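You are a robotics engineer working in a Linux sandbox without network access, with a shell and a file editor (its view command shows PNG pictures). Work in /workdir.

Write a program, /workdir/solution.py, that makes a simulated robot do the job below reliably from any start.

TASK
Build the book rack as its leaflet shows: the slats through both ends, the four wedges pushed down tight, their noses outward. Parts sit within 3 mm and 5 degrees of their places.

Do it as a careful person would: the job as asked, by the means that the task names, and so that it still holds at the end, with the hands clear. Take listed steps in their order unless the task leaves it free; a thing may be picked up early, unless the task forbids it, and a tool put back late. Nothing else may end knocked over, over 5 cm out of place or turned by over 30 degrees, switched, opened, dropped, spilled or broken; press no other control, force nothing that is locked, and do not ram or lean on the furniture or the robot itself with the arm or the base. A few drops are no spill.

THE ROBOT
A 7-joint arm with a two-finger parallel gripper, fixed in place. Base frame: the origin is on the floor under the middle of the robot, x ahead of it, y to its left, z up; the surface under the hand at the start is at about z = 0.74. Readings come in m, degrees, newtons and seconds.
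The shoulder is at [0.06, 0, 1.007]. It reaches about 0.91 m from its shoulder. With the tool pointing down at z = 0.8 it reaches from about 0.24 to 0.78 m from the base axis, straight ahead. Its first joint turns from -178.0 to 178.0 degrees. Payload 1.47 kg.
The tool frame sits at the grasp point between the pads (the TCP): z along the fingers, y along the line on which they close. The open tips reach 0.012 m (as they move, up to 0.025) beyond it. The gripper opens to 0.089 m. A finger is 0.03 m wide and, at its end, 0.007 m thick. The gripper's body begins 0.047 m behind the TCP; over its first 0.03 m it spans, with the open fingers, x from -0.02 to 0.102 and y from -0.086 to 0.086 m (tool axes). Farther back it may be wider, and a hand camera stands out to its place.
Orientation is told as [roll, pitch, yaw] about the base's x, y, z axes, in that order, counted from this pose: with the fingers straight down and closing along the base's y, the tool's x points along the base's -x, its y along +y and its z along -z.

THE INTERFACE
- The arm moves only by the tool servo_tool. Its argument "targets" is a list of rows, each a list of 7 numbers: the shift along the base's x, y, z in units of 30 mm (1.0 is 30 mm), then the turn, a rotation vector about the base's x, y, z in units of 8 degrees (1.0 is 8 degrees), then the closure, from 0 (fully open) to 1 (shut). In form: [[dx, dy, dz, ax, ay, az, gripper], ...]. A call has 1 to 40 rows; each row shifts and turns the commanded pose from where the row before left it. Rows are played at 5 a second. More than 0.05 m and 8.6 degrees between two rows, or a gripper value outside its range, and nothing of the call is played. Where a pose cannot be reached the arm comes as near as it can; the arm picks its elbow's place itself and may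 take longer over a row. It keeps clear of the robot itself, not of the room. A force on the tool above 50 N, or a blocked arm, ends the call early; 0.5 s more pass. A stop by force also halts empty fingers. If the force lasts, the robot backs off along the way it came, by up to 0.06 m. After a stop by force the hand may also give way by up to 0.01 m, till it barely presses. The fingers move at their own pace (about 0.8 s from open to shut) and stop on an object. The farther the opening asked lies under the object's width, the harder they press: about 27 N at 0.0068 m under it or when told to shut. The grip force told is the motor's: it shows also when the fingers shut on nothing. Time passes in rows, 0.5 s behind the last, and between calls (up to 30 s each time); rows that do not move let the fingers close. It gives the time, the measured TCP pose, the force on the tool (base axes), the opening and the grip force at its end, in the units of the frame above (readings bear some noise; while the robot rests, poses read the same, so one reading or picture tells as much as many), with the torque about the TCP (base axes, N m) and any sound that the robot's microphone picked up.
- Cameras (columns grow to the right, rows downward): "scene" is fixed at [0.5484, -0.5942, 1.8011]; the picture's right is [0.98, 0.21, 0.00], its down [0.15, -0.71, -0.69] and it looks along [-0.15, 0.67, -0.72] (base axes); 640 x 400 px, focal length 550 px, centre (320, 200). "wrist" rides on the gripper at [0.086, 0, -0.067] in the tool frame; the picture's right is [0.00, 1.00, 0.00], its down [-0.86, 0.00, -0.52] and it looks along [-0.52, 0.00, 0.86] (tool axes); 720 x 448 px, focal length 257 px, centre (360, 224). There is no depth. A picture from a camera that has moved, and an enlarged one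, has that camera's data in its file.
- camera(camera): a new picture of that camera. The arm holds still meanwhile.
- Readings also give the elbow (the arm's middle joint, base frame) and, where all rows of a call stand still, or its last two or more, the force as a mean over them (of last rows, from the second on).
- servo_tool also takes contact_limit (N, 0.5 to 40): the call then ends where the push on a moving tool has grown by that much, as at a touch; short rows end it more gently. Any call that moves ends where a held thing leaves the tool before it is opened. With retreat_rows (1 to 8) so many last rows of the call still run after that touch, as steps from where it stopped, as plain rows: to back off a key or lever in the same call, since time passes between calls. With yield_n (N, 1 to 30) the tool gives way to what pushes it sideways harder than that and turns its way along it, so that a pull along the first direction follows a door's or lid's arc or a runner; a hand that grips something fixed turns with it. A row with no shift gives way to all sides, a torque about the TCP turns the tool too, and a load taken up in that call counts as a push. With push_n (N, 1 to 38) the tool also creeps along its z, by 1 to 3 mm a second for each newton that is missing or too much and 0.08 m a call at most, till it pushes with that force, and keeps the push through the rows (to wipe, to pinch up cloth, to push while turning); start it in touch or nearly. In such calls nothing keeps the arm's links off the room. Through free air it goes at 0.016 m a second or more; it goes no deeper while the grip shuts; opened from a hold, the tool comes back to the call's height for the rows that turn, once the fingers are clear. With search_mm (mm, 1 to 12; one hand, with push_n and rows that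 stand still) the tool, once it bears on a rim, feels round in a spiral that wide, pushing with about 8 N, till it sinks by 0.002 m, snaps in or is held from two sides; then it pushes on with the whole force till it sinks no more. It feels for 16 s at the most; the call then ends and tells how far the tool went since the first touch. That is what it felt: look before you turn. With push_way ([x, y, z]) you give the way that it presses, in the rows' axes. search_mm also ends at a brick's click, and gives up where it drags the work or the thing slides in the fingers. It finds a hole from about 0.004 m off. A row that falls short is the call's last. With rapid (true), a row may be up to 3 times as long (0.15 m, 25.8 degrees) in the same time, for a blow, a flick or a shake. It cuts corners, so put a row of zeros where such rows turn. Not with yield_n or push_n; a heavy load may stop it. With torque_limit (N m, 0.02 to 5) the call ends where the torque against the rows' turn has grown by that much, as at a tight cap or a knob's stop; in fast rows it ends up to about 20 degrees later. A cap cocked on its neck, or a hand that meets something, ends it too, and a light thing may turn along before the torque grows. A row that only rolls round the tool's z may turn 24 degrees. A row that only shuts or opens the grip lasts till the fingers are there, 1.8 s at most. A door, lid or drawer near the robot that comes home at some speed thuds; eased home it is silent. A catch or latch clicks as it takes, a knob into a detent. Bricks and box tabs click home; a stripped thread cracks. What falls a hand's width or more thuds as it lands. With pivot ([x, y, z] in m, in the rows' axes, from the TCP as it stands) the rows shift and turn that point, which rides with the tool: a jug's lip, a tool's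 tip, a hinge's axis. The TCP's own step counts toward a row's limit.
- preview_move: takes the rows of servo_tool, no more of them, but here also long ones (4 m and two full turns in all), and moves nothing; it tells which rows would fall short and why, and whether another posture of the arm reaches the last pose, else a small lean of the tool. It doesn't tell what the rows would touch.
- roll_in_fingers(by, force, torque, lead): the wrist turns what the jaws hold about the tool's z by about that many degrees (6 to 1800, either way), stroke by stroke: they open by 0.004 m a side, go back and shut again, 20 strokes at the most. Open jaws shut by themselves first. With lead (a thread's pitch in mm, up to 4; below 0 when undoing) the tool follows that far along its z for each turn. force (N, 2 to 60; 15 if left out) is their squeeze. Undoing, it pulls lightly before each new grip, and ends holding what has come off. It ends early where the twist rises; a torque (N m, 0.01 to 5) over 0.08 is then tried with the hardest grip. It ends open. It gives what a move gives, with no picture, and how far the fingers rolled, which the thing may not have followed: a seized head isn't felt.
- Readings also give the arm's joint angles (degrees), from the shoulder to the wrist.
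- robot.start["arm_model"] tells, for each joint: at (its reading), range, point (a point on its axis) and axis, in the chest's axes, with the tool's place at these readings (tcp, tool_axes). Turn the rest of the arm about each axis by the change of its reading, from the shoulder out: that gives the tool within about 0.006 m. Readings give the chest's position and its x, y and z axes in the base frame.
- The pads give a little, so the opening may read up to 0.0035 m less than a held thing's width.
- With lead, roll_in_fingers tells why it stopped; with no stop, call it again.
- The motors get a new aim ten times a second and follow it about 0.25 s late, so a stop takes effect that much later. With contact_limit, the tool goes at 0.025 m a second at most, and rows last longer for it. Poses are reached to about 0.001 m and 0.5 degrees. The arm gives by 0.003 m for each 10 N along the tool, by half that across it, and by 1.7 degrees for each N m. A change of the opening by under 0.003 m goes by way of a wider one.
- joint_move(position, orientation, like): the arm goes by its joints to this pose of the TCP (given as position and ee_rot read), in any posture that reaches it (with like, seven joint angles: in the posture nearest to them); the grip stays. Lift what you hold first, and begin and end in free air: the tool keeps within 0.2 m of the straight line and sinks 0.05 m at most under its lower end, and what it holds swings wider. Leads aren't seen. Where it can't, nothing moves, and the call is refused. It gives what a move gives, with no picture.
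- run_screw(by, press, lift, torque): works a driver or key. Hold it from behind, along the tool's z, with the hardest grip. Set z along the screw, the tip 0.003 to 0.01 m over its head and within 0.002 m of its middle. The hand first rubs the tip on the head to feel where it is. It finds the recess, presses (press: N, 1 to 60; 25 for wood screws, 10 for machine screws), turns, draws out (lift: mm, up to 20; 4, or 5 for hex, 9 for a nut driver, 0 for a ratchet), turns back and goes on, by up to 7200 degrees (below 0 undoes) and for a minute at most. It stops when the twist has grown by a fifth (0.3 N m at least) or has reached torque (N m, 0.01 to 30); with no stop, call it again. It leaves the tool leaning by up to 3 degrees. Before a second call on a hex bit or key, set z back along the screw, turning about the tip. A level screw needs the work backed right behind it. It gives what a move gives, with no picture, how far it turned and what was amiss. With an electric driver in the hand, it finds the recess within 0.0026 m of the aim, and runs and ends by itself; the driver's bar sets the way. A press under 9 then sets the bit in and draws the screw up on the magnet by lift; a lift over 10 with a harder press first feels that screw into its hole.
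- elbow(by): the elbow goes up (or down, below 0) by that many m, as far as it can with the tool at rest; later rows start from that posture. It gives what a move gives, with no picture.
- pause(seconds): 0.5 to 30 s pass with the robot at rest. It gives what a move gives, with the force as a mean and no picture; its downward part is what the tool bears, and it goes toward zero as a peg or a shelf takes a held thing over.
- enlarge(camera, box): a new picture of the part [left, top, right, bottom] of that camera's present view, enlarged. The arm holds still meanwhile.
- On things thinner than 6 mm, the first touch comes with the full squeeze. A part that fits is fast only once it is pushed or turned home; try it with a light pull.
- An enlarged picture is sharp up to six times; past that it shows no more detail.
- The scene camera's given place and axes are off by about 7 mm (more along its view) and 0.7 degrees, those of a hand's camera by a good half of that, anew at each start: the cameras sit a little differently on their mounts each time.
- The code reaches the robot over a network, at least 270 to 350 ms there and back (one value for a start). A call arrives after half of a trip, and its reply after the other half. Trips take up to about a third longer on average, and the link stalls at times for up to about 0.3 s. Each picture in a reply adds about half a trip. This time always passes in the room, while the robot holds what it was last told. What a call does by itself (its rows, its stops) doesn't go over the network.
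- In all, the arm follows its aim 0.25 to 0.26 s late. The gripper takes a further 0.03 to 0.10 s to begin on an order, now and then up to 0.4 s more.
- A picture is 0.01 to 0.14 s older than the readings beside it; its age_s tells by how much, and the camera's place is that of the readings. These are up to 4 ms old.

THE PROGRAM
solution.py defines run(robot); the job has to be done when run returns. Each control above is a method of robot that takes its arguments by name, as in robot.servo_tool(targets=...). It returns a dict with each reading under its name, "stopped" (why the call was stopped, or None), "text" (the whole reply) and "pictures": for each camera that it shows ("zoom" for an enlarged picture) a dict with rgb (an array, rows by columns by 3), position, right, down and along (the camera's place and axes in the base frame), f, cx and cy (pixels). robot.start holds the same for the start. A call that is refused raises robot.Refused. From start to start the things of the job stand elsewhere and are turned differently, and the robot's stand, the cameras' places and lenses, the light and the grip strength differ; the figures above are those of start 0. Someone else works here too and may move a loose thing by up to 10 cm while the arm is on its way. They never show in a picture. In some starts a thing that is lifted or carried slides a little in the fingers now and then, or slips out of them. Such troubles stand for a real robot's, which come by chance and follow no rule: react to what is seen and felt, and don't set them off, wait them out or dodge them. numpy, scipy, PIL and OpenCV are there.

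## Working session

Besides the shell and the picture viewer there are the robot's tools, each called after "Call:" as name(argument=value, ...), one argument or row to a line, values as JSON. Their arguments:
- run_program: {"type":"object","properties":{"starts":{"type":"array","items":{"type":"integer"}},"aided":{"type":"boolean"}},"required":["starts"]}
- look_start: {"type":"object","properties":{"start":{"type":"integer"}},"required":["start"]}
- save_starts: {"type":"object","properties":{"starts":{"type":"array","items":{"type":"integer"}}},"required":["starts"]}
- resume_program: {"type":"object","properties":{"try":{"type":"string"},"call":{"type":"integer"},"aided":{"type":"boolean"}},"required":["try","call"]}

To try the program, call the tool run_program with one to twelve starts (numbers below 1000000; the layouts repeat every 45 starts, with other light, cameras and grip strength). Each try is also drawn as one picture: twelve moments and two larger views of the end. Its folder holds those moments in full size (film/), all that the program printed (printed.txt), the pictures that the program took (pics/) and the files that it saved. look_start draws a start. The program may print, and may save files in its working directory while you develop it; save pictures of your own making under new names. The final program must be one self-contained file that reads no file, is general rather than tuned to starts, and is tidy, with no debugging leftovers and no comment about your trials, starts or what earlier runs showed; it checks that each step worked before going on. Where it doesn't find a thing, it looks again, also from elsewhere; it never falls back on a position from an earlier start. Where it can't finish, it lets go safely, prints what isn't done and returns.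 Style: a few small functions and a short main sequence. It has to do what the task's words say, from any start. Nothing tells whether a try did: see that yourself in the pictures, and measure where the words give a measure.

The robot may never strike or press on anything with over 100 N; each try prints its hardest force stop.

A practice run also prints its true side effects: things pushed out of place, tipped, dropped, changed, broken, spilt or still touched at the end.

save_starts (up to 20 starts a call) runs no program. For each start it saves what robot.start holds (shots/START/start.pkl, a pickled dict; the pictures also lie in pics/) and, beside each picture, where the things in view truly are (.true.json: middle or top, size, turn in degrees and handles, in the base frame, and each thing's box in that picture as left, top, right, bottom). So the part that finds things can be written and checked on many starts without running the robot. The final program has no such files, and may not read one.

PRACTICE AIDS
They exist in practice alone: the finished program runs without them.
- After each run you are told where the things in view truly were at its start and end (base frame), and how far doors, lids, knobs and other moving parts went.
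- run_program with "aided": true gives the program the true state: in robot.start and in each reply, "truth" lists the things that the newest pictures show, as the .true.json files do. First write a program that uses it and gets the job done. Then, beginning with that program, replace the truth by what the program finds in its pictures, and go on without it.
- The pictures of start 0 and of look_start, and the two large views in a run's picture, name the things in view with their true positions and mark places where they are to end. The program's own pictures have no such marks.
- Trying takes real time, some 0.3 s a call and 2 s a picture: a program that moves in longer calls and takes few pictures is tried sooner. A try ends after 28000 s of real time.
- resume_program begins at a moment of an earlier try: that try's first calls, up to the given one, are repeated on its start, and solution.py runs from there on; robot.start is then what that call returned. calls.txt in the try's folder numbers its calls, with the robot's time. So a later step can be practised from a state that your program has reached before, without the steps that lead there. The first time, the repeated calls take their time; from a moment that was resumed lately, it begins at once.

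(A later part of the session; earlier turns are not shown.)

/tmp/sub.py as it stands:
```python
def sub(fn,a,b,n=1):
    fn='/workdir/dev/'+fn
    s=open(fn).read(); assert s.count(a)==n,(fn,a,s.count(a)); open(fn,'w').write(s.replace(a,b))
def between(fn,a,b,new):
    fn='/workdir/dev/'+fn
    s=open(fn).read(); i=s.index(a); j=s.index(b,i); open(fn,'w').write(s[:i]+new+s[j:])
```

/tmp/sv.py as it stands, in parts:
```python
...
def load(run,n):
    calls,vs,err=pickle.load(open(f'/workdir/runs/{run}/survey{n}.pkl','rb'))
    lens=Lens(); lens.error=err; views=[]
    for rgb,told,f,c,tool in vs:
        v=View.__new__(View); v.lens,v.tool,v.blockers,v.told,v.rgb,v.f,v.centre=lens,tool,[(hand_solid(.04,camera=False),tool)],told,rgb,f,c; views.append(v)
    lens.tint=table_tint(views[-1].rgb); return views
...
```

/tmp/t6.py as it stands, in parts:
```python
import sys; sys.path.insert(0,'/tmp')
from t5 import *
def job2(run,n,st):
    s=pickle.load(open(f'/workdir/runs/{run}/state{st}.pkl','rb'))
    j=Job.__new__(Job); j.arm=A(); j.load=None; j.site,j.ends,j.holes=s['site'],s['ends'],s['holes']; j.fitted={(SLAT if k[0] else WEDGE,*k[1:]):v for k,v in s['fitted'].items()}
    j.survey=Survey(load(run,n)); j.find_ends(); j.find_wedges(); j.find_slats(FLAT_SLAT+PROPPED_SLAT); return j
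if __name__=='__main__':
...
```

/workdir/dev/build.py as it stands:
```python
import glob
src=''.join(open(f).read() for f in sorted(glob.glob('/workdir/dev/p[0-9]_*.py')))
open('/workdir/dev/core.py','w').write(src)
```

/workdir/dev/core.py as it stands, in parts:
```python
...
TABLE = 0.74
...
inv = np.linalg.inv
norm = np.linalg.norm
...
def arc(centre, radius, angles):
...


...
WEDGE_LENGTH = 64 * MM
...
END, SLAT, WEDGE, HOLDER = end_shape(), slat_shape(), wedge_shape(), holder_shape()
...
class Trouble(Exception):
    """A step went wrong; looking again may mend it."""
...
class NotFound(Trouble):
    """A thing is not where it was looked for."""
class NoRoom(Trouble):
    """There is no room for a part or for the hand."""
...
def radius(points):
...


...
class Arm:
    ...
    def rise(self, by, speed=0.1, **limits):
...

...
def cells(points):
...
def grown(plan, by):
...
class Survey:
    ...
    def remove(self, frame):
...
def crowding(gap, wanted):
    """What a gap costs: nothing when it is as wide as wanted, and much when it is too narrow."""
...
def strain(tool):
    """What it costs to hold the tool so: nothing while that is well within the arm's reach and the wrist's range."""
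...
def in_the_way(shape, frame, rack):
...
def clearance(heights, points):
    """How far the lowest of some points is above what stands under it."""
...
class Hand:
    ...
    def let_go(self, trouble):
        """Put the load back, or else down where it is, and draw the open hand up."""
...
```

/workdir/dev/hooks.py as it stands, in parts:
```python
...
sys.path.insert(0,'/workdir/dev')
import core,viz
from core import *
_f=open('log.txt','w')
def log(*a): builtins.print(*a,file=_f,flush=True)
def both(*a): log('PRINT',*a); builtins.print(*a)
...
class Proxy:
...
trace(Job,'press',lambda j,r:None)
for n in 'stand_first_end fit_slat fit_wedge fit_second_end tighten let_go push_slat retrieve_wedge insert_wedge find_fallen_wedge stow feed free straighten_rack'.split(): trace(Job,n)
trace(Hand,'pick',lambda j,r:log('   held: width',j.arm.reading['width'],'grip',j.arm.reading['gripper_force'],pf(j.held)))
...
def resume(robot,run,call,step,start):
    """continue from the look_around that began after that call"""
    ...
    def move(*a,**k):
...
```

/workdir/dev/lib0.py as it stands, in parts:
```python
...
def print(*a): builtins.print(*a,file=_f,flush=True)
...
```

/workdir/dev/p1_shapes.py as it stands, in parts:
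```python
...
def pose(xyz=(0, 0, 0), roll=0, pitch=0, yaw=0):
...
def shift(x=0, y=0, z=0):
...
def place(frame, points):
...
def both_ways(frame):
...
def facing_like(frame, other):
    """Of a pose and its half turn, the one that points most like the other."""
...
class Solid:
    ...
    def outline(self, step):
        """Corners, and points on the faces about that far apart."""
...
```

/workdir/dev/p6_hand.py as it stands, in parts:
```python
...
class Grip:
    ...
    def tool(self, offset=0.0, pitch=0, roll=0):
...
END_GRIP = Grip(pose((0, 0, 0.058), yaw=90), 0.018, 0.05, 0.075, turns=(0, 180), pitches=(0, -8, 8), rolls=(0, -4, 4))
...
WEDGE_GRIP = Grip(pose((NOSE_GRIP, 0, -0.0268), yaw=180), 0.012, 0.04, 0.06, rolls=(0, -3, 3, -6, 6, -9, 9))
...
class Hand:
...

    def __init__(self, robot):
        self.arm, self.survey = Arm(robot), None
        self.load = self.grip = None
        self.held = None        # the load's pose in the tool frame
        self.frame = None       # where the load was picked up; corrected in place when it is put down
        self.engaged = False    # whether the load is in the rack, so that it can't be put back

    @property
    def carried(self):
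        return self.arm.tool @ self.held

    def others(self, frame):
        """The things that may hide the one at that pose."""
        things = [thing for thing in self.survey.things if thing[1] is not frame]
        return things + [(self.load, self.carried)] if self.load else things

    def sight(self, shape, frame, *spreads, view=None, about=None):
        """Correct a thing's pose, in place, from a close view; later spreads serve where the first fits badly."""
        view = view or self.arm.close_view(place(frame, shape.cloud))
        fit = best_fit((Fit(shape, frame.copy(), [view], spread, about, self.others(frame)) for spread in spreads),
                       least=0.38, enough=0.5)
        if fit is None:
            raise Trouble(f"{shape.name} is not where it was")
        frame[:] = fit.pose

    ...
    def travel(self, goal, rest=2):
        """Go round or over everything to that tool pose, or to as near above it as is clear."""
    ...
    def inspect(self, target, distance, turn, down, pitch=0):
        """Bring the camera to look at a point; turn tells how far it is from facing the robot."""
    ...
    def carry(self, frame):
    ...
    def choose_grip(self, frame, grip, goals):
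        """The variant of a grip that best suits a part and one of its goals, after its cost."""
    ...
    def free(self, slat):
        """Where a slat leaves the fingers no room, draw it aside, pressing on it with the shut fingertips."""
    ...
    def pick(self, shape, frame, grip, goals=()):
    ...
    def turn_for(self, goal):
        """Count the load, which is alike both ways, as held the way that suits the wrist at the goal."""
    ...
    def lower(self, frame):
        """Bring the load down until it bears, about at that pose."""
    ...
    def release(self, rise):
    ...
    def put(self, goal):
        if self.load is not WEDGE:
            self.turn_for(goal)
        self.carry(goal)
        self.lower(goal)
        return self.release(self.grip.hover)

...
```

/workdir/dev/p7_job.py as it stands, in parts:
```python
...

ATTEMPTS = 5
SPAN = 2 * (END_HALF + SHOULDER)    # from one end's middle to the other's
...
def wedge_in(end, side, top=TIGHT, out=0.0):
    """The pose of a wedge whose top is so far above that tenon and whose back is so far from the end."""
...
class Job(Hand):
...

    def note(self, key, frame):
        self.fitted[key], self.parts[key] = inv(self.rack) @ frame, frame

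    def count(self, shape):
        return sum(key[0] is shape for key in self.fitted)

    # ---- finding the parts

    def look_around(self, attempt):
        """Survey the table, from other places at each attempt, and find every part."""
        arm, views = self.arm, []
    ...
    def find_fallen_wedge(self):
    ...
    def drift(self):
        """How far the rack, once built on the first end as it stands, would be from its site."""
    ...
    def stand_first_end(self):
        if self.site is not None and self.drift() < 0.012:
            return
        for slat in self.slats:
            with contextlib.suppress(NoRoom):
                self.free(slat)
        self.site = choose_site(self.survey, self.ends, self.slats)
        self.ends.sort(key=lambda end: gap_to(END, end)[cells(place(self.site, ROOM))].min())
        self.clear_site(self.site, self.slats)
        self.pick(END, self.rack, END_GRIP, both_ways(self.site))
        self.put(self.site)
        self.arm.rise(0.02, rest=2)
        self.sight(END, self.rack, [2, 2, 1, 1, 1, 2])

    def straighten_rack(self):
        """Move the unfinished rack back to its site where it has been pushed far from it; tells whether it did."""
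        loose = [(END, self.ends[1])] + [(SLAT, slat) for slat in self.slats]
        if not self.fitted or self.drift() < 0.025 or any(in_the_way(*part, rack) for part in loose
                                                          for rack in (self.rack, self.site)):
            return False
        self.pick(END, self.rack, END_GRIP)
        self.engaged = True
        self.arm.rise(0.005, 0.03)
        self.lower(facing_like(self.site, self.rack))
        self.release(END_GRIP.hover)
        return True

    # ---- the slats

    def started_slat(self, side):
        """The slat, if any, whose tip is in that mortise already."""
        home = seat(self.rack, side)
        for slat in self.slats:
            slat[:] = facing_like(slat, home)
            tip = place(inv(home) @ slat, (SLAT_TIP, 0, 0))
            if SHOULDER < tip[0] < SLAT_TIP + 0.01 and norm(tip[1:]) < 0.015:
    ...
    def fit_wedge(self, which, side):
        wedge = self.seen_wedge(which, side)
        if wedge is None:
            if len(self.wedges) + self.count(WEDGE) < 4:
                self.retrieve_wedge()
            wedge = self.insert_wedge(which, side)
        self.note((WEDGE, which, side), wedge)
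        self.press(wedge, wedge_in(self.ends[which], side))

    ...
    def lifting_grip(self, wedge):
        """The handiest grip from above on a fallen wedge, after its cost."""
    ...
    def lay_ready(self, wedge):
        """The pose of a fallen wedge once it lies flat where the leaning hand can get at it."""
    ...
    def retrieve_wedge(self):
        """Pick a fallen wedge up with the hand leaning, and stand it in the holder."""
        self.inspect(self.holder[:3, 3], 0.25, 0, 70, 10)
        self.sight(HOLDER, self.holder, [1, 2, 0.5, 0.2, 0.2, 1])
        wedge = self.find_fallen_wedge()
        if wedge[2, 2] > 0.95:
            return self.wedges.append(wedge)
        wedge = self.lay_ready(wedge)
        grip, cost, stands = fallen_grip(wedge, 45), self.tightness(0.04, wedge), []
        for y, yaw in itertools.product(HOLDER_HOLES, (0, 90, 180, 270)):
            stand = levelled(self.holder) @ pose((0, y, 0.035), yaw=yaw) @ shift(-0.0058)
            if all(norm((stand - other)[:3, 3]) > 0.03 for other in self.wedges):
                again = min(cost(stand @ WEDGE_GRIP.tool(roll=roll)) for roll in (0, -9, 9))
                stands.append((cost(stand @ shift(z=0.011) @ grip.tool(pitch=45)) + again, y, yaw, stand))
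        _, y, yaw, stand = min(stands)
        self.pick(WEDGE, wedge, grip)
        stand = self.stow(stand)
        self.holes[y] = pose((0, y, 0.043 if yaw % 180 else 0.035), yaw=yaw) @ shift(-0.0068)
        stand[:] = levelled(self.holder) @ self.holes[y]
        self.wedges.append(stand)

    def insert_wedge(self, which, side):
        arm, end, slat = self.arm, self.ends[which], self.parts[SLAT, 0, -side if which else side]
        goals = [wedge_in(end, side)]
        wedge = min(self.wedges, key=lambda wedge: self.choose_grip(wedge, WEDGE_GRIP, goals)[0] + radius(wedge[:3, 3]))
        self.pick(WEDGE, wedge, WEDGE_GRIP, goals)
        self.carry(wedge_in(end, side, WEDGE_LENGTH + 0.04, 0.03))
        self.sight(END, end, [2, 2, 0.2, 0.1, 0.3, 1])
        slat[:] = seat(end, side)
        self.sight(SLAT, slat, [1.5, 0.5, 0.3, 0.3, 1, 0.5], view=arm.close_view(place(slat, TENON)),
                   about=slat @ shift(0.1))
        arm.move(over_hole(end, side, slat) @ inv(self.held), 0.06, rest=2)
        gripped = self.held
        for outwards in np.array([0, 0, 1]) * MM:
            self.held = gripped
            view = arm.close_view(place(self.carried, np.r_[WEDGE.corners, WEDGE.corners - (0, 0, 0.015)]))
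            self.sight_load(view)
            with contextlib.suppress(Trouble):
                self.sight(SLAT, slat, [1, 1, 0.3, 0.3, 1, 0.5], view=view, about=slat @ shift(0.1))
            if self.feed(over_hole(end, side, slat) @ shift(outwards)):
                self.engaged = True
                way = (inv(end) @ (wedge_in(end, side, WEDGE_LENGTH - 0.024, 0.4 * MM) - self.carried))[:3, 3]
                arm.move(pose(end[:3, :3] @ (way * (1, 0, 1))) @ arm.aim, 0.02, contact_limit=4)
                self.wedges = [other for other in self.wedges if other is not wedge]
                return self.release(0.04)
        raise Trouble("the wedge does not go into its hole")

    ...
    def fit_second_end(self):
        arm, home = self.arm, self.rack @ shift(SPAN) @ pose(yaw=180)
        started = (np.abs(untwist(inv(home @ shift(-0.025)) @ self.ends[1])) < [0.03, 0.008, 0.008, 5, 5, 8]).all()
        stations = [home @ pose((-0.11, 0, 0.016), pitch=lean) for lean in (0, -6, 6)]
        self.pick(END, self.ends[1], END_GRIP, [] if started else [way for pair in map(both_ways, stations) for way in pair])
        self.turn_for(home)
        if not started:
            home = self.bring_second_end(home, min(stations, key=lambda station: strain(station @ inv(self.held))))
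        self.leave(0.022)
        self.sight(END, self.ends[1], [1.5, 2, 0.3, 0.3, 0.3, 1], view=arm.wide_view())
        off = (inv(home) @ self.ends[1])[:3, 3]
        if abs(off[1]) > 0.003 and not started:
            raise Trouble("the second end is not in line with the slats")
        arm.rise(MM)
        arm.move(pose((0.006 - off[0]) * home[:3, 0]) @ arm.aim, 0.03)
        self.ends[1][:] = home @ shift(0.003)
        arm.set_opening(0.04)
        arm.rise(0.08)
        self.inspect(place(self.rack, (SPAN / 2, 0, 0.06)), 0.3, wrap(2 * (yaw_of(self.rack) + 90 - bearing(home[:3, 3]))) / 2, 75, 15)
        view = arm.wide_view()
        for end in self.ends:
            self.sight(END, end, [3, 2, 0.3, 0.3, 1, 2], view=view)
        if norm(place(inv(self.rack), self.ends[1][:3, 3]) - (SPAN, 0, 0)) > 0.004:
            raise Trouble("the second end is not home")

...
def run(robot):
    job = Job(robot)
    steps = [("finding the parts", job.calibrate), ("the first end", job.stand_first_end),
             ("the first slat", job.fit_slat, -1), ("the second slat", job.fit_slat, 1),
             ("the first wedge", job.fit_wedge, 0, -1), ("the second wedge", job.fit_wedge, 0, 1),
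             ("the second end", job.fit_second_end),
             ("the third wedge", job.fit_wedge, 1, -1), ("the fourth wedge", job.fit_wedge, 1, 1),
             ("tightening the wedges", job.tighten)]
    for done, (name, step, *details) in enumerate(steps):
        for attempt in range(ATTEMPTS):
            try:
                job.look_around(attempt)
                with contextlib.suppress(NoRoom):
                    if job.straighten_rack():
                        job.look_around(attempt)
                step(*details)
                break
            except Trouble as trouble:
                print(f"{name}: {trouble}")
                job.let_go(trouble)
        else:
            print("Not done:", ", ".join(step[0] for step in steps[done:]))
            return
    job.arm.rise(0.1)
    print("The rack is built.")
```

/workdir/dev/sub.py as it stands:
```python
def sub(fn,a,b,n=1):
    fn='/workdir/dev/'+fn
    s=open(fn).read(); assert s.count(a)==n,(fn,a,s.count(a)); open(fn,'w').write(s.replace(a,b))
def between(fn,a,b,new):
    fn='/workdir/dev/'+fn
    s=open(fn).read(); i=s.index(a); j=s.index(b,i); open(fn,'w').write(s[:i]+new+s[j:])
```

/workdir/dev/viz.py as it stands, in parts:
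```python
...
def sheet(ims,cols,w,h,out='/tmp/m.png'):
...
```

```bash
cd /workdir/runs; rm -f /tmp/m.png; cat > /tmp/t13.py <<'E'
import sys; sys.path.insert(0,'/tmp')
from t8 import *
ims=[cv2.imread('/workdir/runs/045_start97/fit046.jpg')]
for run in ('045_start94','045_start95'):
    n=sorted(int(re.findall(r'(\d+)\.pkl',f)[0]) for f in glob.glob(f'/workdir/runs/{run}/study*.pkl'))[-1]
    vs=pickle.load(open(f'/workdir/runs/{run}/study{n}.pkl','rb'))[0]; print(run,n)
    ims+=[v[0][...,::-1].copy() for v in vs]
ims.insert(1,cv2.imread('/workdir/runs/045_start97/fit052.jpg')); ims.insert(1,cv2.imread('/workdir/runs/045_start97/fit047.jpg'))
viz.sheet(ims,3,480,299)
E
python3 /tmp/t13.py; grep -n "studied\|PRINT" 045_start95/log.txt | cut -c1-200;  grep -A12 "DROP" 045_start94/log.txt | head -3; grep -B12 "fingers missed" 045_start94/log.txt | cut -c1-200
```

```text
045_start94 740
045_start95 350
141:PRINT the first wedge: dropped on purpose
187:PRINT the first wedge: a wedge is not to be seen
208:   studied wedge 0.36 wedge 0.30 wedge 0.35 wedge 0.39 wedge 0.36 wedge 0.45 wedge 0.34 wedge 0.51 [ 522.1 454.3 758.6 -78.6 -2.8 -103. ]
210:PRINT the first wedge: the hand cannot get at a wedge
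236:   studied wedge 0.35 wedge 0.32 wedge 0.34 wedge 0.30 wedge 0.36 wedge 0.37 wedge 0.27 wedge 0.63 [ 523.2 453.6 749.2 -88.9 2.1 -103. ]
238:PRINT the first wedge: the hand cannot get at a wedge
259:   studied wedge 0.41 wedge 0.27 wedge 0.37 wedge 0.36 wedge 0.36 wedge 0.45 wedge 0.36 wedge 0.52 [ 522.4 454.7 757.7 -78.9 -3.3 -102.6]
261:PRINT the first wedge: the hand cannot get at a wedge
263:PRINT Not done: the first wedge, the second wedge, the second end, the third wedge, the fourth wedge, tightening the wedges
   DROP at 0.23 [489.6 111.2 857.2 -0. -0.5 -32.2]
PRINT the first wedge: dropped on purpose
> let_go dropped on purpose c172
 > retrieve_wedge c191
   route z 918..932..932 goal [ 562.2 103.6 932.1 -168.4 10.  0. ] turn 51 bend 0
   fit 66 the wedges' holder 0.50 off [ 0.2 2.4 0.2 -0. -0.1 0.1] pose [551.9 102.9 779.8 -0. -0. -29.6]
  > find_fallen_wedge c193
   > study_wedge [0.4840195  0.11594279 0.7579    ] c193
   route z 932..932..918 goal [ 491.7 88.8 888.7 -254.7 -0.  0. ] turn -86 bend 0
   route z 918..918..918 goal [ 511.1 123.7 888.7 -164.7 -0.  0. ] turn 90 bend 0
   route z 918..922..922 goal [491.6 87.2 888.4 -74.7 25. -0. ] turn 90 bend 0
   cream 1403 c200
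   studied wedge 0.25 wedge 0.26 wedge 0.22 wedge 0.24 wedge 0.47 wedge 0.46 wedge 0.31 wedge 0.59 [473.5 147.4 755.7 -90. -3.5 2.7]
  > pick a wedge [473.5 147.4 754.9 -90. 0. 2.7] c200
   route z 923..923..922 goal [ 485.9 145.6 838.5 -267.3 45. -0. ] turn -193 bend 0
PRINT the first wedge: the fingers missed a wedge
> let_go the fingers missed a wedge c207
```

View /tmp/m.png

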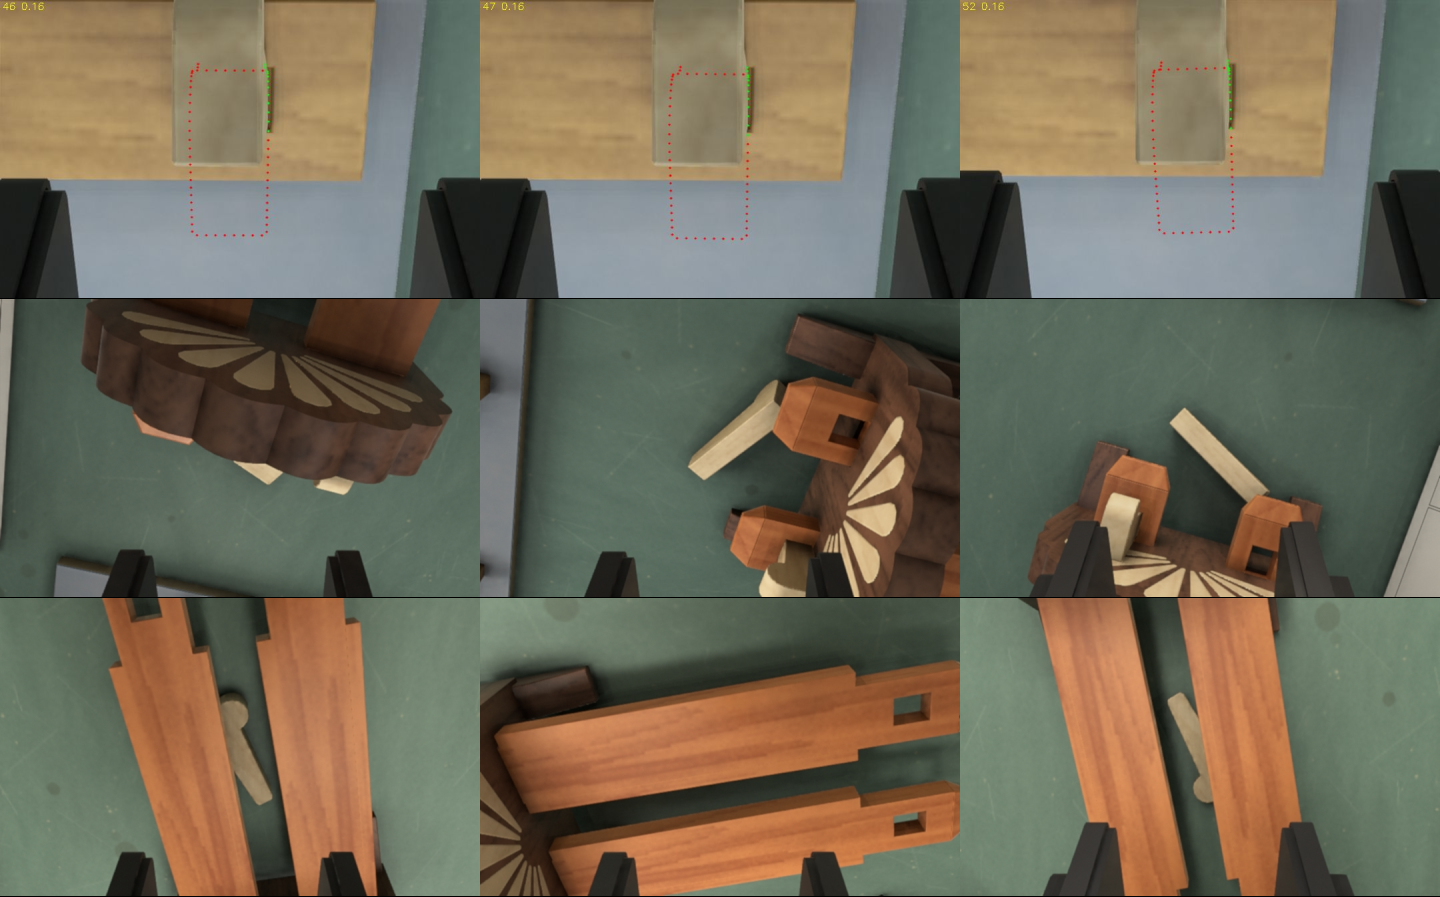

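```bash
cd /workdir/dev; python3 - <<'E'
from sub import *
sub('p6_hand.py','''    def sight(self, shape, frame, *spreads, view=None, about=None):''','''    def sight(self, shape, frame, *spreads, view=None, about=None, least=0.38):''')
sub('p6_hand.py','''                       least=0.38, enough=0.5)
        if fit is None:
            raise Trouble(f"{shape.name} is not where it was")''','''                       least, enough=0.5)
        if fit is None:
            raise NotFound(f"{shape.name} is not where it was")''')
sub('p6_hand.py','''        if self.load is not WEDGE:
            self.turn_for(goal)
        self.carry(goal)
''','''        if self.load is WEDGE:
            self.travel(goal @ inv(self.held))
        else:
            self.turn_for(goal)
            self.carry(goal)
''')
sub('p7_job.py','ATTEMPTS = 5','ATTEMPTS = 7')
sub('p7_job.py','''        return sum(key[0] is shape for key in self.fitted)
''','''        return sum(key[0] is shape for key in self.fitted)

    @property
    def wedge_astray(self):
        return len(self.wedges) + self.count(WEDGE) < 4
''')
between('p7_job.py','    def straighten_rack(self):','    # ---- the slats','''    def move_rack(self, goal, lift):
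        """Lift the unfinished rack by its first end, set it down at the goal and find the parts anew."""
        self.pick(END, self.rack, END_GRIP)
        self.engaged, goal = True, facing_like(goal, self.rack)
        self.arm.rise(lift, 0.03)
        self.arm.move(shift(z=lift) @ goal @ inv(self.held), 0.04)
        self.lower(goal)
        self.release(END_GRIP.hover)
        self.look_around(0)

    def straighten_rack(self):
        """Move the unfinished rack back to its site where it is far from it and the way is free."""
        loose = [(END, self.ends[1])] * (not self.joined) + [(SLAT, slat) for slat in self.slats]
        if self.fitted and self.drift() > 0.025 and not self.wedge_astray:
            if not any(in_the_way(*part, rack) for part in loose for rack in (self.rack, self.site)):
                with contextlib.suppress(NoRoom):
                    self.move_rack(self.site, 0.005 + 0.02 * self.joined)

    def uncover(self, wedge):
        """Move the rack away from a wedge that lies under it or hard by it."""
        built = [(END, end) for end in self.ends[:1 + self.joined]] + [(key[0], part) for key, part in self.parts.items()]
        points = np.concatenate([place(frame, shape.outline(0.012)) for shape, frame in built])
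        heights, options = grown(self.survey.heights([frame for _, frame in built]), 0.008), []
        for length, angle in itertools.product((0.04, 0.06, 0.08, 0.1, 0.12), range(0, 360, 15)):
            step = np.r_[arc((0, 0), length, [angle])[0], 0]
            bumps = min(clearance(heights, points + way) for way in (step, step / 2 + (0, 0, 0.015))) < -0.003
            room = norm((points + step - place(wedge, WEDGE.middle))[:, :2], axis=1) - 0.3 * (points[:, 2] - TABLE)
            reach = max(strain(pose(step) @ way @ END_GRIP.tool()).clip(max=50) for way in both_ways(self.rack))
            options.append((200 * (bumps or not self.survey.table[cells(points + step)].all())
                            + 10 * crowding(room.min(), 0.06) + reach + 10 * length, tuple(step)))
        cost, step = min(options)
        if cost > 100:
            raise NoRoom("the hand cannot get at a wedge")
        self.move_rack(pose(step) @ self.rack, 0.02 + 0.01 * self.joined)

''')
sub('p7_job.py','''    def note(self, key, frame):''','''    @property
    def joined(self):
        """Whether the second end is on the slats."""
        return norm(place(inv(self.rack), self.ends[1][:3, 3]) - (SPAN, 0, 0)) < 0.004

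    def note(self, key, frame):''')
sub('p7_job.py','''        if norm(place(inv(self.rack), self.ends[1][:3, 3]) - (SPAN, 0, 0)) > 0.004:
''','''        if not self.joined:
''')
sub('p7_job.py','''            if len(self.wedges) + self.count(WEDGE) < 4:
                self.retrieve_wedge()
            wedge = self.insert_wedge(which, side)
''','''            self.fetch_wedge(which, side)
            wedge = self.insert_wedge(which, side)
''')
sub('p7_job.py','''        self.inspect(self.holder[:3, 3], 0.25, 0, 70, 10)
        self.sight(HOLDER, self.holder, [1, 2, 0.5, 0.2, 0.2, 1])
        wedge = self.find_fallen_wedge()
        if wedge[2, 2] > 0.95:
            return self.wedges.append(wedge)
        wedge = self.lay_ready(wedge)
''','''        wedge = self.find_fallen_wedge()
        if wedge[2, 2] > 0.9:
            return self.wedges.append(wedge)
        if self.lifting_grip(wedge)[0] > 100:
            self.uncover(wedge)
            wedge = self.find_fallen_wedge()
        wedge = self.lay_ready(wedge)
        self.inspect(self.holder[:3, 3], 0.25, 0, 70, 10)
        self.sight(HOLDER, self.holder, [1, 2, 0.5, 0.2, 0.2, 1], least=0.25)
''')
between('p7_job.py','    def insert_wedge(self, which, side):','        self.carry(wedge_in(end, side, WEDGE_LENGTH + 0.04','''    def fetch_wedge(self, which, side):
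        """Take a wedge out of the holder, after standing there the one that is astray."""
        for _ in range(2):
            if self.wedge_astray:
                self.retrieve_wedge()
                self.straighten_rack()
            goals = [wedge_in(self.ends[which], side)]
            self.wedges.sort(key=lambda wedge: self.choose_grip(wedge, WEDGE_GRIP, goals)[0] + radius(wedge[:3, 3]))
            wedge = self.wedges.pop(0)
            with contextlib.suppress(NotFound):
                return self.pick(WEDGE, wedge, WEDGE_GRIP, goals)
            self.survey.remove(wedge)
        raise NotFound("a wedge is not where it was")

    def insert_wedge(self, which, side):
        arm, end, slat = self.arm, self.ends[which], self.parts[SLAT, 0, -side if which else side]
''')
sub('p7_job.py','''                self.wedges = [other for other in self.wedges if other is not wedge]
''','')
sub('p7_job.py','''                with contextlib.suppress(NoRoom):
                    if job.straighten_rack():
                        job.look_around(attempt)
''','''                job.straighten_rack()
''')
sub('hooks.py',"feed free straighten_rack'","feed free move_rack uncover'")
sub('hooks.py',"import core,viz\n","import core,viz,warnings; warnings.simplefilter('ignore')\n")
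E
python3 build.py; grep -n "state\|def resume" hooks.py | head; ls /workdir/runs/045_start94/state* /workdir/runs/045_start95/state* /workdir/runs/045_start97/state* | xargs -n1 basename | tr '\n' ' '; ls /workdir/shots | tr '\n' ' '; grep -n "look_around" /workdir/runs/045_start94/log.txt | tail -4
```

```text
60:def state(j):
65:    pickle.dump(state(j),open('state%d.pkl'%St.calls,'wb')); return _la(j,*a)
85:def resume(robot,run,call,step,start):
87:    st=pickle.load(open(f'/workdir/runs/{run}/state{call}.pkl','rb'))
state0.pkl state100.pkl state146.pkl state174.pkl state209.pkl state23.pkl state307.pkl state335.pkl state433.pkl state473.pkl state502.pkl state52.pkl state594.pkl state622.pkl state652.pkl state682.pkl state712.pkl state0.pkl state102.pkl state148.pkl state178.pkl state23.pkl state253.pkl state283.pkl state322.pkl state52.pkl state0.pkl state113.pkl state168.pkl state196.pkl state219.pkl state23.pkl state242.pkl state265.pkl state52.pkl state67.pkl 0 1 10 11 12 13 14 15 16 17 18 19 2 3 4 5 6 7 8 9 455:> look_around 1 c622
478:> look_around 2 c652
501:> look_around 3 c682
524:> look_around 4 c712
```

```bash
cd /workdir/dev; python3 - <<'E'
from sub import *
sub('p7_job.py','''    @property
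    def joined(self):
        """Whether the second end is on the slats."""
        return norm(place(inv(self.rack), self.ends[1][:3, 3]) - (SPAN, 0, 0)) < 0.004
''','''    def joined(self, within=0.03):
        """Whether the second end is on the slats, so near its home."""
        return norm(place(inv(self.rack), self.ends[1][:3, 3]) - (SPAN, 0, 0)) < within
''')
s=open('p7_job.py').read()
s=s.replace('if not self.joined:\n            raise','if not self.joined(0.004):\n            raise').replace('self.joined)','self.joined())').replace('self.joined]','self.joined()]')
open('p7_job.py','w').write(s)
open('hooks.py','a').write('''
def go_on(robot,table,steps=1):
    """table: (run,call,step index); the one whose calls.txt time matches is taken"""
    import re
    t=robot.start['time_s']
    def when(run,call):
        for l in open(f'/workdir/runs/{run}/calls.txt'):
            m=re.match(r'\\s*(\\d+)\\D+([\\d.]+)',l)
            if m and int(m[1])==call: return float(m[2])
    run,call,k=min(table,key=lambda r:abs(when(*r[:2])-t)); log('resume',run,call,t,when(run,call))
    job=resume(robot,run,call,k,int(run.split('start')[1])%45)
    S=[(job.calibrate,),(job.stand_first_end,),(job.fit_slat,-1),(job.fit_slat,1),(job.fit_wedge,0,-1),(job.fit_wedge,0,1),(job.fit_second_end,),(job.fit_wedge,1,-1),(job.fit_wedge,1,1),(job.tighten,)]
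    try:
      for step,*d in S[k:k+steps]:
        for attempt in range(3):
            try: job.look_around(attempt); job.straighten_rack(); step(*d); break
            except Trouble as e: both(step.__name__,d,e); job.let_go(e)
        else: return both('failed')
      both('done')
    except Exception: log(traceback.format_exc()); builtins.print('CRASH',traceback.format_exc()[-300:])
''')
E
grep -n "joined" p7_job.py; python3 build.py; sed -n '176,180p' ../runs/045_start95/calls.txt | cut -c1-150; cat > ../solution.py <<'E'
import sys; sys.path.insert(0,'/workdir/dev')
import hooks
def run(robot):
    hooks.go_on(robot,[('045_start94',622,8),('045_start95',178,4),('045_start97',196,4)])
E
```

```text
101:    def joined(self, within=0.03):
247:        loose = [(END, self.ends[1])] * (not self.joined()) + [(SLAT, slat) for slat in self.slats]
251:                    self.move_rack(self.site, 0.005 + 0.02 * self.joined())
255:        built = [(END, end) for end in self.ends[:1 + self.joined()]] + [(key[0], part) for key, part in self.parts.items()]
268:        self.move_rack(pose(step) @ self.rack, 0.02 + 0.01 * self.joined())
502:        if not self.joined(0.004):
176 372.1 s servo_tool
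177 373.6 s servo_tool
178 376.0 s servo_tool
179 377.5 s servo_tool
180 378.9 s servo_tool
```

Call:
resume_program(
  try="045_start95",
  call=178,
)

```text
start 95: the program ran to its end; ended at 936 s after 226 calls; force stops 0; side effects: none; picture: runs/046_start95/film.png
truly, at the start (base frame, m): rack end middle [0.332, 0.45, 0.802], turned -64.0 degrees; rack end middle [0.426, 0.254, 0.802], turned -95.0 degrees; slat middle [0.179, 0.6, 0.767], turned 45.0 degrees; slat middle [0.239, 0.541, 0.767], turned 45.0 degrees; wedge middle [0.64, 0.057, 0.782], turned -50.0 degrees; wedge middle [0.682, 0.092, 0.782], turned -50.0 degrees; wedge middle [0.724, 0.127, 0.782], turned -50.0 degrees; wedge middle [0.766, 0.163, 0.782], turned -50.0 degrees; slat board middle [0.209, 0.57, 0.75], turned -45.0 degrees
truly, at the end (base frame, m): rack end middle [0.351, 0.415, 0.802], turned -33.0 degrees; rack end middle [0.426, 0.254, 0.802], turned -95.0 degrees; slat middle [0.443, 0.393, 0.783], turned -34.0 degrees; slat middle [0.407, 0.339, 0.784], turned -33.0 degrees; wedge middle [0.315, 0.399, 0.794], turned 147.0 degrees; wedge middle [0.684, 0.09, 0.782], turned -49.0 degrees; wedge middle [0.726, 0.126, 0.782], turned -49.0 degrees; wedge middle [0.768, 0.162, 0.782], turned -49.0 degrees; slat board middle [0.209, 0.57, 0.75], turned -45.0 degrees; book rack leaflet middle [0.659, 0.667, 0.873], turned -50.0 degrees
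g [0, -1] it slipped out of the fingers
done
```

Call:
resume_program(
  try="045_start97",
  call=196,
)

```text
start 97: the program ran to its end; ended at 739 s after 143 calls; force stops 0; side effects: none; picture: runs/047_start97/film.png
truly, at the start (base frame, m): rack end middle [0.511, 0.421, 0.802], turned 62.0 degrees; rack end middle [0.502, 0.133, 0.807], turned -114.0 degrees; slat middle [0.205, 0.593, 0.767], turned 44.0 degrees; slat middle [0.283, 0.449, 0.746], turned -136.0 degrees; wedge middle [0.638, -0.028, 0.782], turned -43.0 degrees; wedge middle [0.676, 0.012, 0.782], turned -43.0 degrees; wedge middle [0.713, 0.053, 0.782], turned -43.0 degrees; wedge middle [0.751, 0.093, 0.782], turned -43.0 degrees; wedge board middle [0.657, 0.091, 0.759], turned -43.0 degrees
truly, at the end (base frame, m): rack end middle [0.447, 0.47, 0.802], turned 135.0 degrees; rack end middle [0.5, 0.134, 0.807], turned -115.0 degrees; slat middle [0.488, 0.385, 0.784], turned -45.0 degrees; slat middle [0.534, 0.431, 0.783], turned 135.0 degrees; wedge middle [0.409, 0.462, 0.793], turned 135.0 degrees; wedge middle [0.673, 0.011, 0.782], turned -43.0 degrees; wedge middle [0.711, 0.051, 0.782], turned -43.0 degrees; wedge middle [0.749, 0.091, 0.782], turned -43.0 degrees; slat board middle [0.234, 0.563, 0.75], turned -46.0 degrees; book rack leaflet middle [0.685, 0.588, 0.873], turned -52.0 degrees; orange t-shirt middle [0.187, 0.79, 0.783], its own corners (two of the hem, then the upper outer ends) [[0.26, 0.731, 0.744], [0.168, 0.786, 0.742], [0.334, 0.825, 0.752], [0.186, 0.698, 0.741]], the middle of its top edge [0.132, 0.892, 0.744], 12% lying open; duster middle [0.026, 0.661, 0.758], its own corners [[0.026, 0.749, 0.741], [0.138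, 0.693, 0.753], [-0.02, 0.529, 0.741], [-0.079, 0.707, 0.741]], 34% lying open
done
```

Call:
resume_program(
  try="045_start94",
  call=622,
)

```text
start 94: the program ran to its end; ended at 1851 s after 161 calls; force stops 0; side effects: none; picture: runs/048_start94/film.png
truly, at the start (base frame, m): rack end middle [0.33, 0.548, 0.802], turned -175.0 degrees; rack end middle [0.334, 0.311, 0.802], turned -130.0 degrees; slat middle [0.078, 0.66, 0.767], turned 51.0 degrees; slat middle [0.144, 0.607, 0.767], turned 51.0 degrees; wedge middle [0.516, 0.028, 0.782], turned -29.0 degrees; wedge middle [0.542, 0.076, 0.782], turned -29.0 degrees; wedge middle [0.569, 0.124, 0.782], turned -29.0 degrees; wedge middle [0.596, 0.172, 0.782], turned -29.0 degrees; slat board middle [0.111, 0.633, 0.75], turned -39.0 degrees
truly, at the end (base frame, m): rack end middle [0.48, 0.424, 0.802], turned 141.0 degrees; rack end middle [0.342, 0.536, 0.802], turned -39.0 degrees; slat middle [0.39, 0.454, 0.785], turned 141.0 degrees; slat middle [0.432, 0.506, 0.785], turned 141.0 degrees; wedge middle [0.518, 0.436, 0.794], turned -39.0 degrees; wedge middle [0.476, 0.385, 0.794], turned -39.0 degrees; wedge middle [0.304, 0.524, 0.793], turned 141.0 degrees; wedge middle [0.346, 0.575, 0.793], turned 141.0 degrees; book rack leaflet middle [0.514, 0.662, 0.873], turned -41.0 degrees; slat board middle [0.111, 0.633, 0.75], turned -39.0 degrees; orange t-shirt middle [0.046, 0.861, 0.783], its own corners (two of the hem, then the upper outer ends) [[0.118, 0.801, 0.744], [0.027, 0.856, 0.742], [0.193, 0.895, 0.752], [0.044, 0.769, 0.741]], the middle of its top edge [-0.009, 0.962, 0.744], 12% lying open
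done
```

```bash
cd /workdir/runs; f(){ grep -v "route\|let_go\|cream\|study_wedge\|carry\|fit.* 0\.[012]" | sed 's/wedge 0/0/g;s/studied.*\[/studied [/' | cut -c1-160; }; cat 046_start95/log.txt | f | head -90; echo; cat 047_start97/log.txt | f | head -50
```

```text
resume 045_start95 178 376.0 376.0
> look_around 0 c0
   c3 t383 joint 0 {} at [ 98.3 523.4 1090.3] [0.0, 21.8, -134.9] F [-0.5, 0.5, 0.3]  w 0.0402  [86.8, -3.5, 5.0, 106.3, -17.4, 63.0, 52.8]
   survey end 0.43 end 0.47 end 0.43 end 0.42 end 0.16 end 0.18 end 0.15 end 0.19 end 0.16 holder 0.44 holder 0.23 holder 0.27 holder 0.32 holder 0.18 holder 0.
   ends [401.6 502.2 741.5 0. 0. -33. ] [426. 253.8 742.1 0. 0. 85. ] slats wedges 3
> fit_0 -1 c13
 > retrieve_wedge c17
  > find_fallen_wedge c17
   studied [ 522.1 454.3 758.5 -78.7 -4.3 -103. ]
  > uncover [ 522.1 454.3 758.5 -78.7 -4.3 -103. ] c26
   > move_rack [351. 415.6 741.6 0. 0.1 -33. ] 0.02 c26
    > pick an end [401. 502.2 741.6 0. 0.1 -33. ] c26
   held: width 0.0181 grip 28.0 [ 0. -0. 83. 180. 0. -90.]
   c38 t474 servo 4 {'cont': 3} at [350.8 415.6 825.1] [0.2, -0.3, -123.2] F [-0.5, -0.5, -2.0]  w 0.0181 stopped in row 4: TOUCH 
    > look_around 0 c40
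   survey end 0.45 end 0.44 end 0.44 end 0.44 end 0.44 end 0.18 end 0.14 end 0.42 end 0.44 end 0.44 end 0.44 end 0.13 end 0.17 end 0.17 end 0.14 holder 0.44 hol
   ends [350.9 415.4 741.4 0. 0. -33.1] [426.1 253.9 742. 0. 0. 84.9] slats wedges 3
  > find_fallen_wedge c53
   studied [ 523.1 453.9 747.6 -89.8 0.5 -102.8]
  > park_wedge [ 523.1 453.9 745.9 -90.  0. -102.8] c60
   > pick a wedge [ 523.1 453.9 745.9 -90.  0. -102.8] c60
   held: width 0.025 grip 27.9 [ -9.1 12.3 20.9 90. 0. -90. ]
   > put [500.4 467.7 746. -90. 0. 39. ] c68
   c73 t574 servo 4 {'cont': 3} at [515.8 468.6 766.5] [-0.1, 0.0, 129.1] F [-0.6, 0.4, 0.9]  w 0.025 stopped in row 4: TOUCH 
   studied [500.9 467.7 747.7 -89.4 -0.2 39.1]
  > pick a wedge [500.9 467.7 745.9 -90. 0. 39.1] c88
   held: width 0.0251 grip 27.9 [-18.4 12.3 15. 135. -0. -90. ]
  > stow [ 641.3 64.7 815.1 0.  0. -140. ] c94
   > feed [ 641.3 64.7 848.1 0.  0. -140. ] c99
   c100 t642 servo 6 {'cont': 3} at [617.2 75.1 840.5] [0.2, -45.1, -49.8] F [0.1, 0.3, -0.1]  w 0.0251 stopped in row 4: TOUCH 
   c101 t645 servo 5 {'push': 2} at [618.4 74.7 840.5] [0.5, -45.2, -49.9] F [1.4, 0.5, 2.2]  w 0.0251  
   c102 t646 servo 4 {'cont': 3} at [617.9 74.3 840.5] [0.4, -45.3, -49.9] F [-0.7, 0.3, 1.7]  w 0.0251 stopped in row 2: TOUCH 
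   c103 t648 servo 7 {'push': 2} at [617.2 75.4 840.4] [0.5, -45.6, -50.0] F [0.9, -0.8, 3.1]  w 0.0251  
   c104 t650 servo 4 {'cont': 3} at [616.8 75.5 840. ] [0.5, -45.3, -50.0] F [0.4, 0.8, 0.3]  w 0.0251 stopped in row 3: TOUCH 
   c105 t653 servo 9 {'push': 2} at [618.5 74.3 839. ] [0.3, -45.1, -49.9] F [-1.2, 0.8, 1.2]  w 0.0251  
   c106 t654 servo 4 {'cont': 3} at [619. 73.4 830.1] [0.3, -45.3, -49.9] F [0.0, -1.1, -0.1]  w 0.0251  
   c107 t656 servo 4 {'cont': 3} at [619. 73.4 822. ] [0.3, -45.3, -49.9] F [0.0, 0.0, -0.4]  w 0.0251  
 > pick a wedge [ 642.1 65.3 823.1 0.  0. -140. ] c109
   held: width 0.0119 grip 28.3 [-23. 0. -2. 180. 0. -0.]
 > insert_0 -1 c119
   c121 t692 servo 40 {} at [568.3 249. 853.4] [0.0, -0.1, 162.6] F [-0.4, 1.0, 0.4]  w 0.0 stopped in row 27: the held thing left the tool 
PRINT g [0, -1] it slipped out of the fingers
> look_around 1 c123
   survey end 0.45 end 0.45 end 0.44 end 0.19 end 0.17 end 0.44 end 0.12 end 0.15 holder 0.43 holder 0.29 holder 0.30 holder 0.16 holder 0.26 holder 0.19 board 
   ends [350.8 415.3 741.7 0. 0. -33. ] [426.3 253.7 742.1 0. 0. 85.2] slats wedges 3
> fit_0 -1 c136
 > retrieve_wedge c140
  > find_fallen_wedge c140
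   studied [626.7 166.1 776.5 2.4 75. -47.1]
  > park_wedge [626.8 166.2 775.3 -0. 75. -49.6] c150
   > pick a wedge [626.8 166.2 775.3 -0. 75. -49.6] c150
   held: width 0.012 grip 27.5 [ -5.9 -0.  0.5 180. -75. -180. ]
   > put [621.5 187.8 776.1 -0. 75. 96. ] c156
   c162 t799 servo 4 {'cont': 3} at [622.6 182.6 775.1] [0.0, -0.1, 95.6] F [-0.7, 0.2, 0.1]  w 0.012 stopped in row 4: TOUCH 
   studied [621.9 188.7 776.7 -3.9 75.2 91.8]
  > pick a wedge [622. 188.6 775.3 -0. 75. 95.8] c174
   held: width 0.012 grip 28.0 [ -1.8 -0. 2.7 180. -30. 180. ]
  > stow [635.6 54.3 815.2 0. 0. 40.8] c181
   > feed [635.6 54.3 848.2 0. 0. 40.8] c185
   c189 t858 servo 6 {'cont': 3} at [634. 52.4 842.4] [-0.2, -30.1, 41.3] F [-0.6, 0.4, -1.0]  w 0.012 stopped in row 5: TOUCH 
   c190 t860 servo 6 {'push': 2} at [633. 53.7 838.2] [-0.3, -30.0, 41.3] F [-1.0, -0.7, 0.1]  w 0.012  
   c191 t861 servo 2 {'cont': 3} at [632.9 53.7 834.4] [-0.2, -30.1, 41.3] F [-0.2, -0.2, 0.3]  w 0.012  
   c192 t863 servo 4 {'cont': 3} at [632.5 53.1 825.7] [-0.2, -30.2, 41.3] F [-0.1, 0.5, 0.1]  w 0.012 stopped in row 4: TOUCH 
 > pick a wedge [634.9 53.6 823.2 0. 0. 40.8] c194
   held: width 0.012 grip 28.1 [-23. 0. -2. 180. 0. -0.]
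 > insert_0 -1 c203
   fit 18 a 0.38 off [ 0.5 0. 1. -0. 0.3 -0. ] pose [300.1 410.1 926. -0. 0.3 146.7]
   fit 20 a 0.37 off [-0.2 0. 8.5 -0. -0.2 -0. ] pose [300.7 409.7 925.5 0. -0.3 146.7]
   fit 23 a 0.38 off [ 0.4 0.4 0.9 -0.2 -0.1 -0.6] pose [299.9 409.7 926. -0.2 -0.1 146.1]
   fit 30 a slat 0.53 off [-0.1 0.3 -0. -0. -0. 0. ] pose [407.7 338.7 786.3 -0. -0.2 146.9]
  > feed [323.7 393.4 860.8 -0. -0. 146.9] c211
   c216 t911 servo 6 {'cont': 3} at [305. 405.6 843.4] [0.0, 0.0, -33.3] F [0.5, -0.1, -1.5]  w 0.012  
   c217 t913 servo 6 {'cont': 4} at [305.8 404.8 830.6] [0.0, -0.1, -33.3] F [0.9, -0.4, 1.4]  w 0.012  
 > press [324.6 392.3 833.6 -0.1 0.1 146.7] [325.1 393. 826.5 -0. -0. 146.9] c219
   c222 t923 servo 14 {'push': 1} at [306.3 406.3 856.1] [0.0, -0.1, -33.3] F [-0.1, -0.4, 0.5] [-0.05, 0.16, -0.11] w 0.0  
   c223 t927 servo 14 {'push': 1} at [306.1 405.9 853.2] [0.0, -0.1, -33.3] F [-0.6, -0.3, 0.4] [0.13, 0.09, 0.77] w 0.0  
   c224 t930 servo 14 {'push': 1.3} at [306.1 406.1 851.7] [0.0, -0.1, -33.3] F [-0.9, 0.8, 0.0] [-0.08, 0.0, 0.94] w 0.0  
   c225 t934 servo 14 {'push': 1.6} at [306.2 405.9 850.8] [0.0, -0.1, -33.3] F [-0.2, 0.3, 0.9] [-0.05, 0.02, 1.56] w 0.0  
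PRINT done

resume 045_start97 196 405.8 405.8
> look_around 0 c0
   c3 t412 joint 0 {} at [ 97.6 523.8 1089.8] [0.3, 22.1, -135.0] F [-0.5, -0.3, -0.2]  w 0.04  [83.9, -3.4, 8.1, 106.2, -17.7, 63.0, 53.2]
   survey end 0.46 end 0.51 holder 0.45 holder 0.32 holder 0.32 holder 0.16 holder 0.12 holder 0.22 board 0.57 | t428
   ends [448.6 470.2 740.5 0. 0. -45. ] [506.4 130.5 747. -4.5 0.3 65.8] slats wedges 4
> fit_0 -1 c13
 > pick a wedge [630.9 -20.6 814.9 -0. -0.7 -42.9] c17
 > retrieve_wedge c21
  > find_fallen_wedge c21
   studied [652.2 -37.4 833.1 -2.6 28.1 -43.4]
  > park_wedge [652.2 -37.4 833.1 -2.6 28.1 -43.4] c30
   > pick a wedge [652.2 -37.4 833.1 -2.6 28.1 -43.4] c30
   held: width 0.0124 grip 27.9 [-12.7 -1. 2.2 177.4 -28.1 5.4]
   > put [705.9 -75. 800.9 -2.6 28.1 99.6] c39
   c43 t517 servo 4 {'cont': 3} at [704.1 -62.5 803.3] [0.1, 0.0, -75.2] F [0.2, 0.4, -0.4]  w 0.012 stopped in row 4: TOUCH 
   studied [700.5 -48.9 767.1 0.8 75.4 105.6]
  > park_wedge [700.5 -49. 766.3 0. 75. 104.7] c54
   > pick a wedge [700.5 -49. 766.3 0. 75. 104.7] c54
   held: width 0.0119 grip 27.5 [ -23.9 0.  4.1 -180. -75. -180. ]
   > put [ 712.3 -128.4 766.4 -0. 75. 99. ] c62
   c67 t578 servo 4 {'cont': 3} at [ 715.7 -152.4 770. ] [0.0, 0.1, 99.2] F [-0.1, 1.3, 1.0]  w 0.0119 stopped in row 4: TOUCH 
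   studied [ 711.9 -128.7 767. -0.2 75.5 99.3]
   fit 7 the wedges' holder 0.39 off [-0.9 -1.1 0. -0. 0. -0.1] pose [691. 34.6 779.9 -0. -0.2 -42.9]
  > pick a wedge [ 712. -128.8 766.3 0. 75. 99.5] c79
   held: width 0.0118 grip 27.8 [ -1.8 -0.  2.7 -180. -30. -180. ]
  > stow [639.1 -29.7 814.9 0. 0. 137.1] c85
   > feed [639.1 -29.7 847.9 0. 0. 137.1] c89
   c92 t634 servo 6 {'cont': 3} at [641.8 -33. 843.8] [0.0, -30.3, 137.0] F [0.1, 0.1, 0.4]  w 0.0118 stopped in row 4: TOUCH 
   c93 t636 servo 7 {'push': 2} at [643.5 -30.5 843.8] [0.0, -30.3, 137.0] F [0.3, 0.0, 0.4]  w 0.0118  
   c94 t638 servo 4 {'cont': 3} at [643.3 -30.5 843.8] [-0.2, -30.2, 137.1] F [0.5, 1.3, 0.9]  w 0.0118 stopped in row 3: TOUCH 
   c95 t640 servo 10 {'push': 2} at [639.7 -33.8 844. ] [-0.2, -30.2, 137.1] F [0.1, -0.4, 0.0]  w 0.0118  
   c96 t642 servo 4 {'cont': 3} at [640.7 -33.6 843.8] [-0.2, -30.2, 137.1] F [0.5, 0.9, 1.1]  w 0.0118 stopped in row 3: TOUCH 
   c97 t645 servo 12 {'push': 2} at [643.6 -30.5 844.1] [-0.1, -30.1, 137.0] F [-0.6, -1.5, 3.4]  w 0.0118  
   c98 t646 servo 4 {'cont': 3} at [644. -30.3 844.1] [-0.2, -30.2, 137.1] F [-0.6, 0.3, 1.4]  w 0.0118 stopped in row 3: TOUCH 
   c99 t650 servo 15 {'push': 2} at [640.6 -33.5 844. ] [-0.2, -30.2, 137.1] F [0.7, -0.2, 1.8]  w 0.0118  
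   c100 t652 servo 4 {'cont': 3} at [640.6 -33.6 844. ] [-0.2, -30.2, 137.1] F [-0.9, 0.1, 0.6]  w 0.0118 stopped in row 3: TOUCH 
   > feed [637.6 -28.4 847.9 0. 0. 137.1] c101
   c105 t658 servo 6 {'cont': 3} at [640.8 -29.6 843.8] [0.2, -29.8, 136.9] F [0.7, 0.5, 0.2]  w 0.0118 stopped in row 4: TOUCH 
   c106 t660 servo 7 {'push': 2} at [639.5 -30.9 841.5] [0.0, -29.8, 137.0] F [1.6, 2.0, 0.9]  w 0.0118  
   c107 t662 servo 3 {'cont': 3} at [639.6 -30.8 835. ] [0.1, -29.8, 136.9] F [0.2, 0.7, 1.2]  w 0.0118  
   c108 t663 servo 4 {'cont': 3} at [639. -30.9 825.5] [0.0, -29.6, 136.9] F [2.0, 0.7, 0.6]  w 0.0118  
 > pick a wedge [639.8 -30.4 814.9 0. 0. 137.1] c110
   held: width 0.0123 grip 27.9 [-23. 0. -2. 180. 0. -0.]
 > insert_0 -1 c118
   fit 11 a 0.57 off [-0.6 -0.1 -0.7 -0.1 -4.4 0. ] pose [397.3 471.6 921.7 -0.3 -4. 135.4]
  > feed [417.6 454.4 859.8 0. 0. 135. ] c125
   c128 t704 servo 6 {'cont': 3} at [400. 471.2 852.7] [-0.1, -4.5, -45.0] F [0.9, -0.6, 1.7]  w 0.0123 stopped in row 4: TOUCH 
   c129 t706 servo 5 {'push': 2} at [400.4 471.6 852.3] [-0.2, -4.4, -45.0] F [-1.0, -0.3, 2.8]  w 0.0123  
   c130 t708 servo 4 {'cont': 3} at [400.8 471.4 851.6] [-0.1, -4.5, -45.0] F [0.8, 0.6, -0.4]  w 0.0123 stopped in row 3: TOUCH 
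   c131 t710 servo 5 {'push': 2} at [399.9 471.6 848.3] [0.0, -4.4, -44.9] F [0.0, 0.5, 0.4]  w 0.0123  
```

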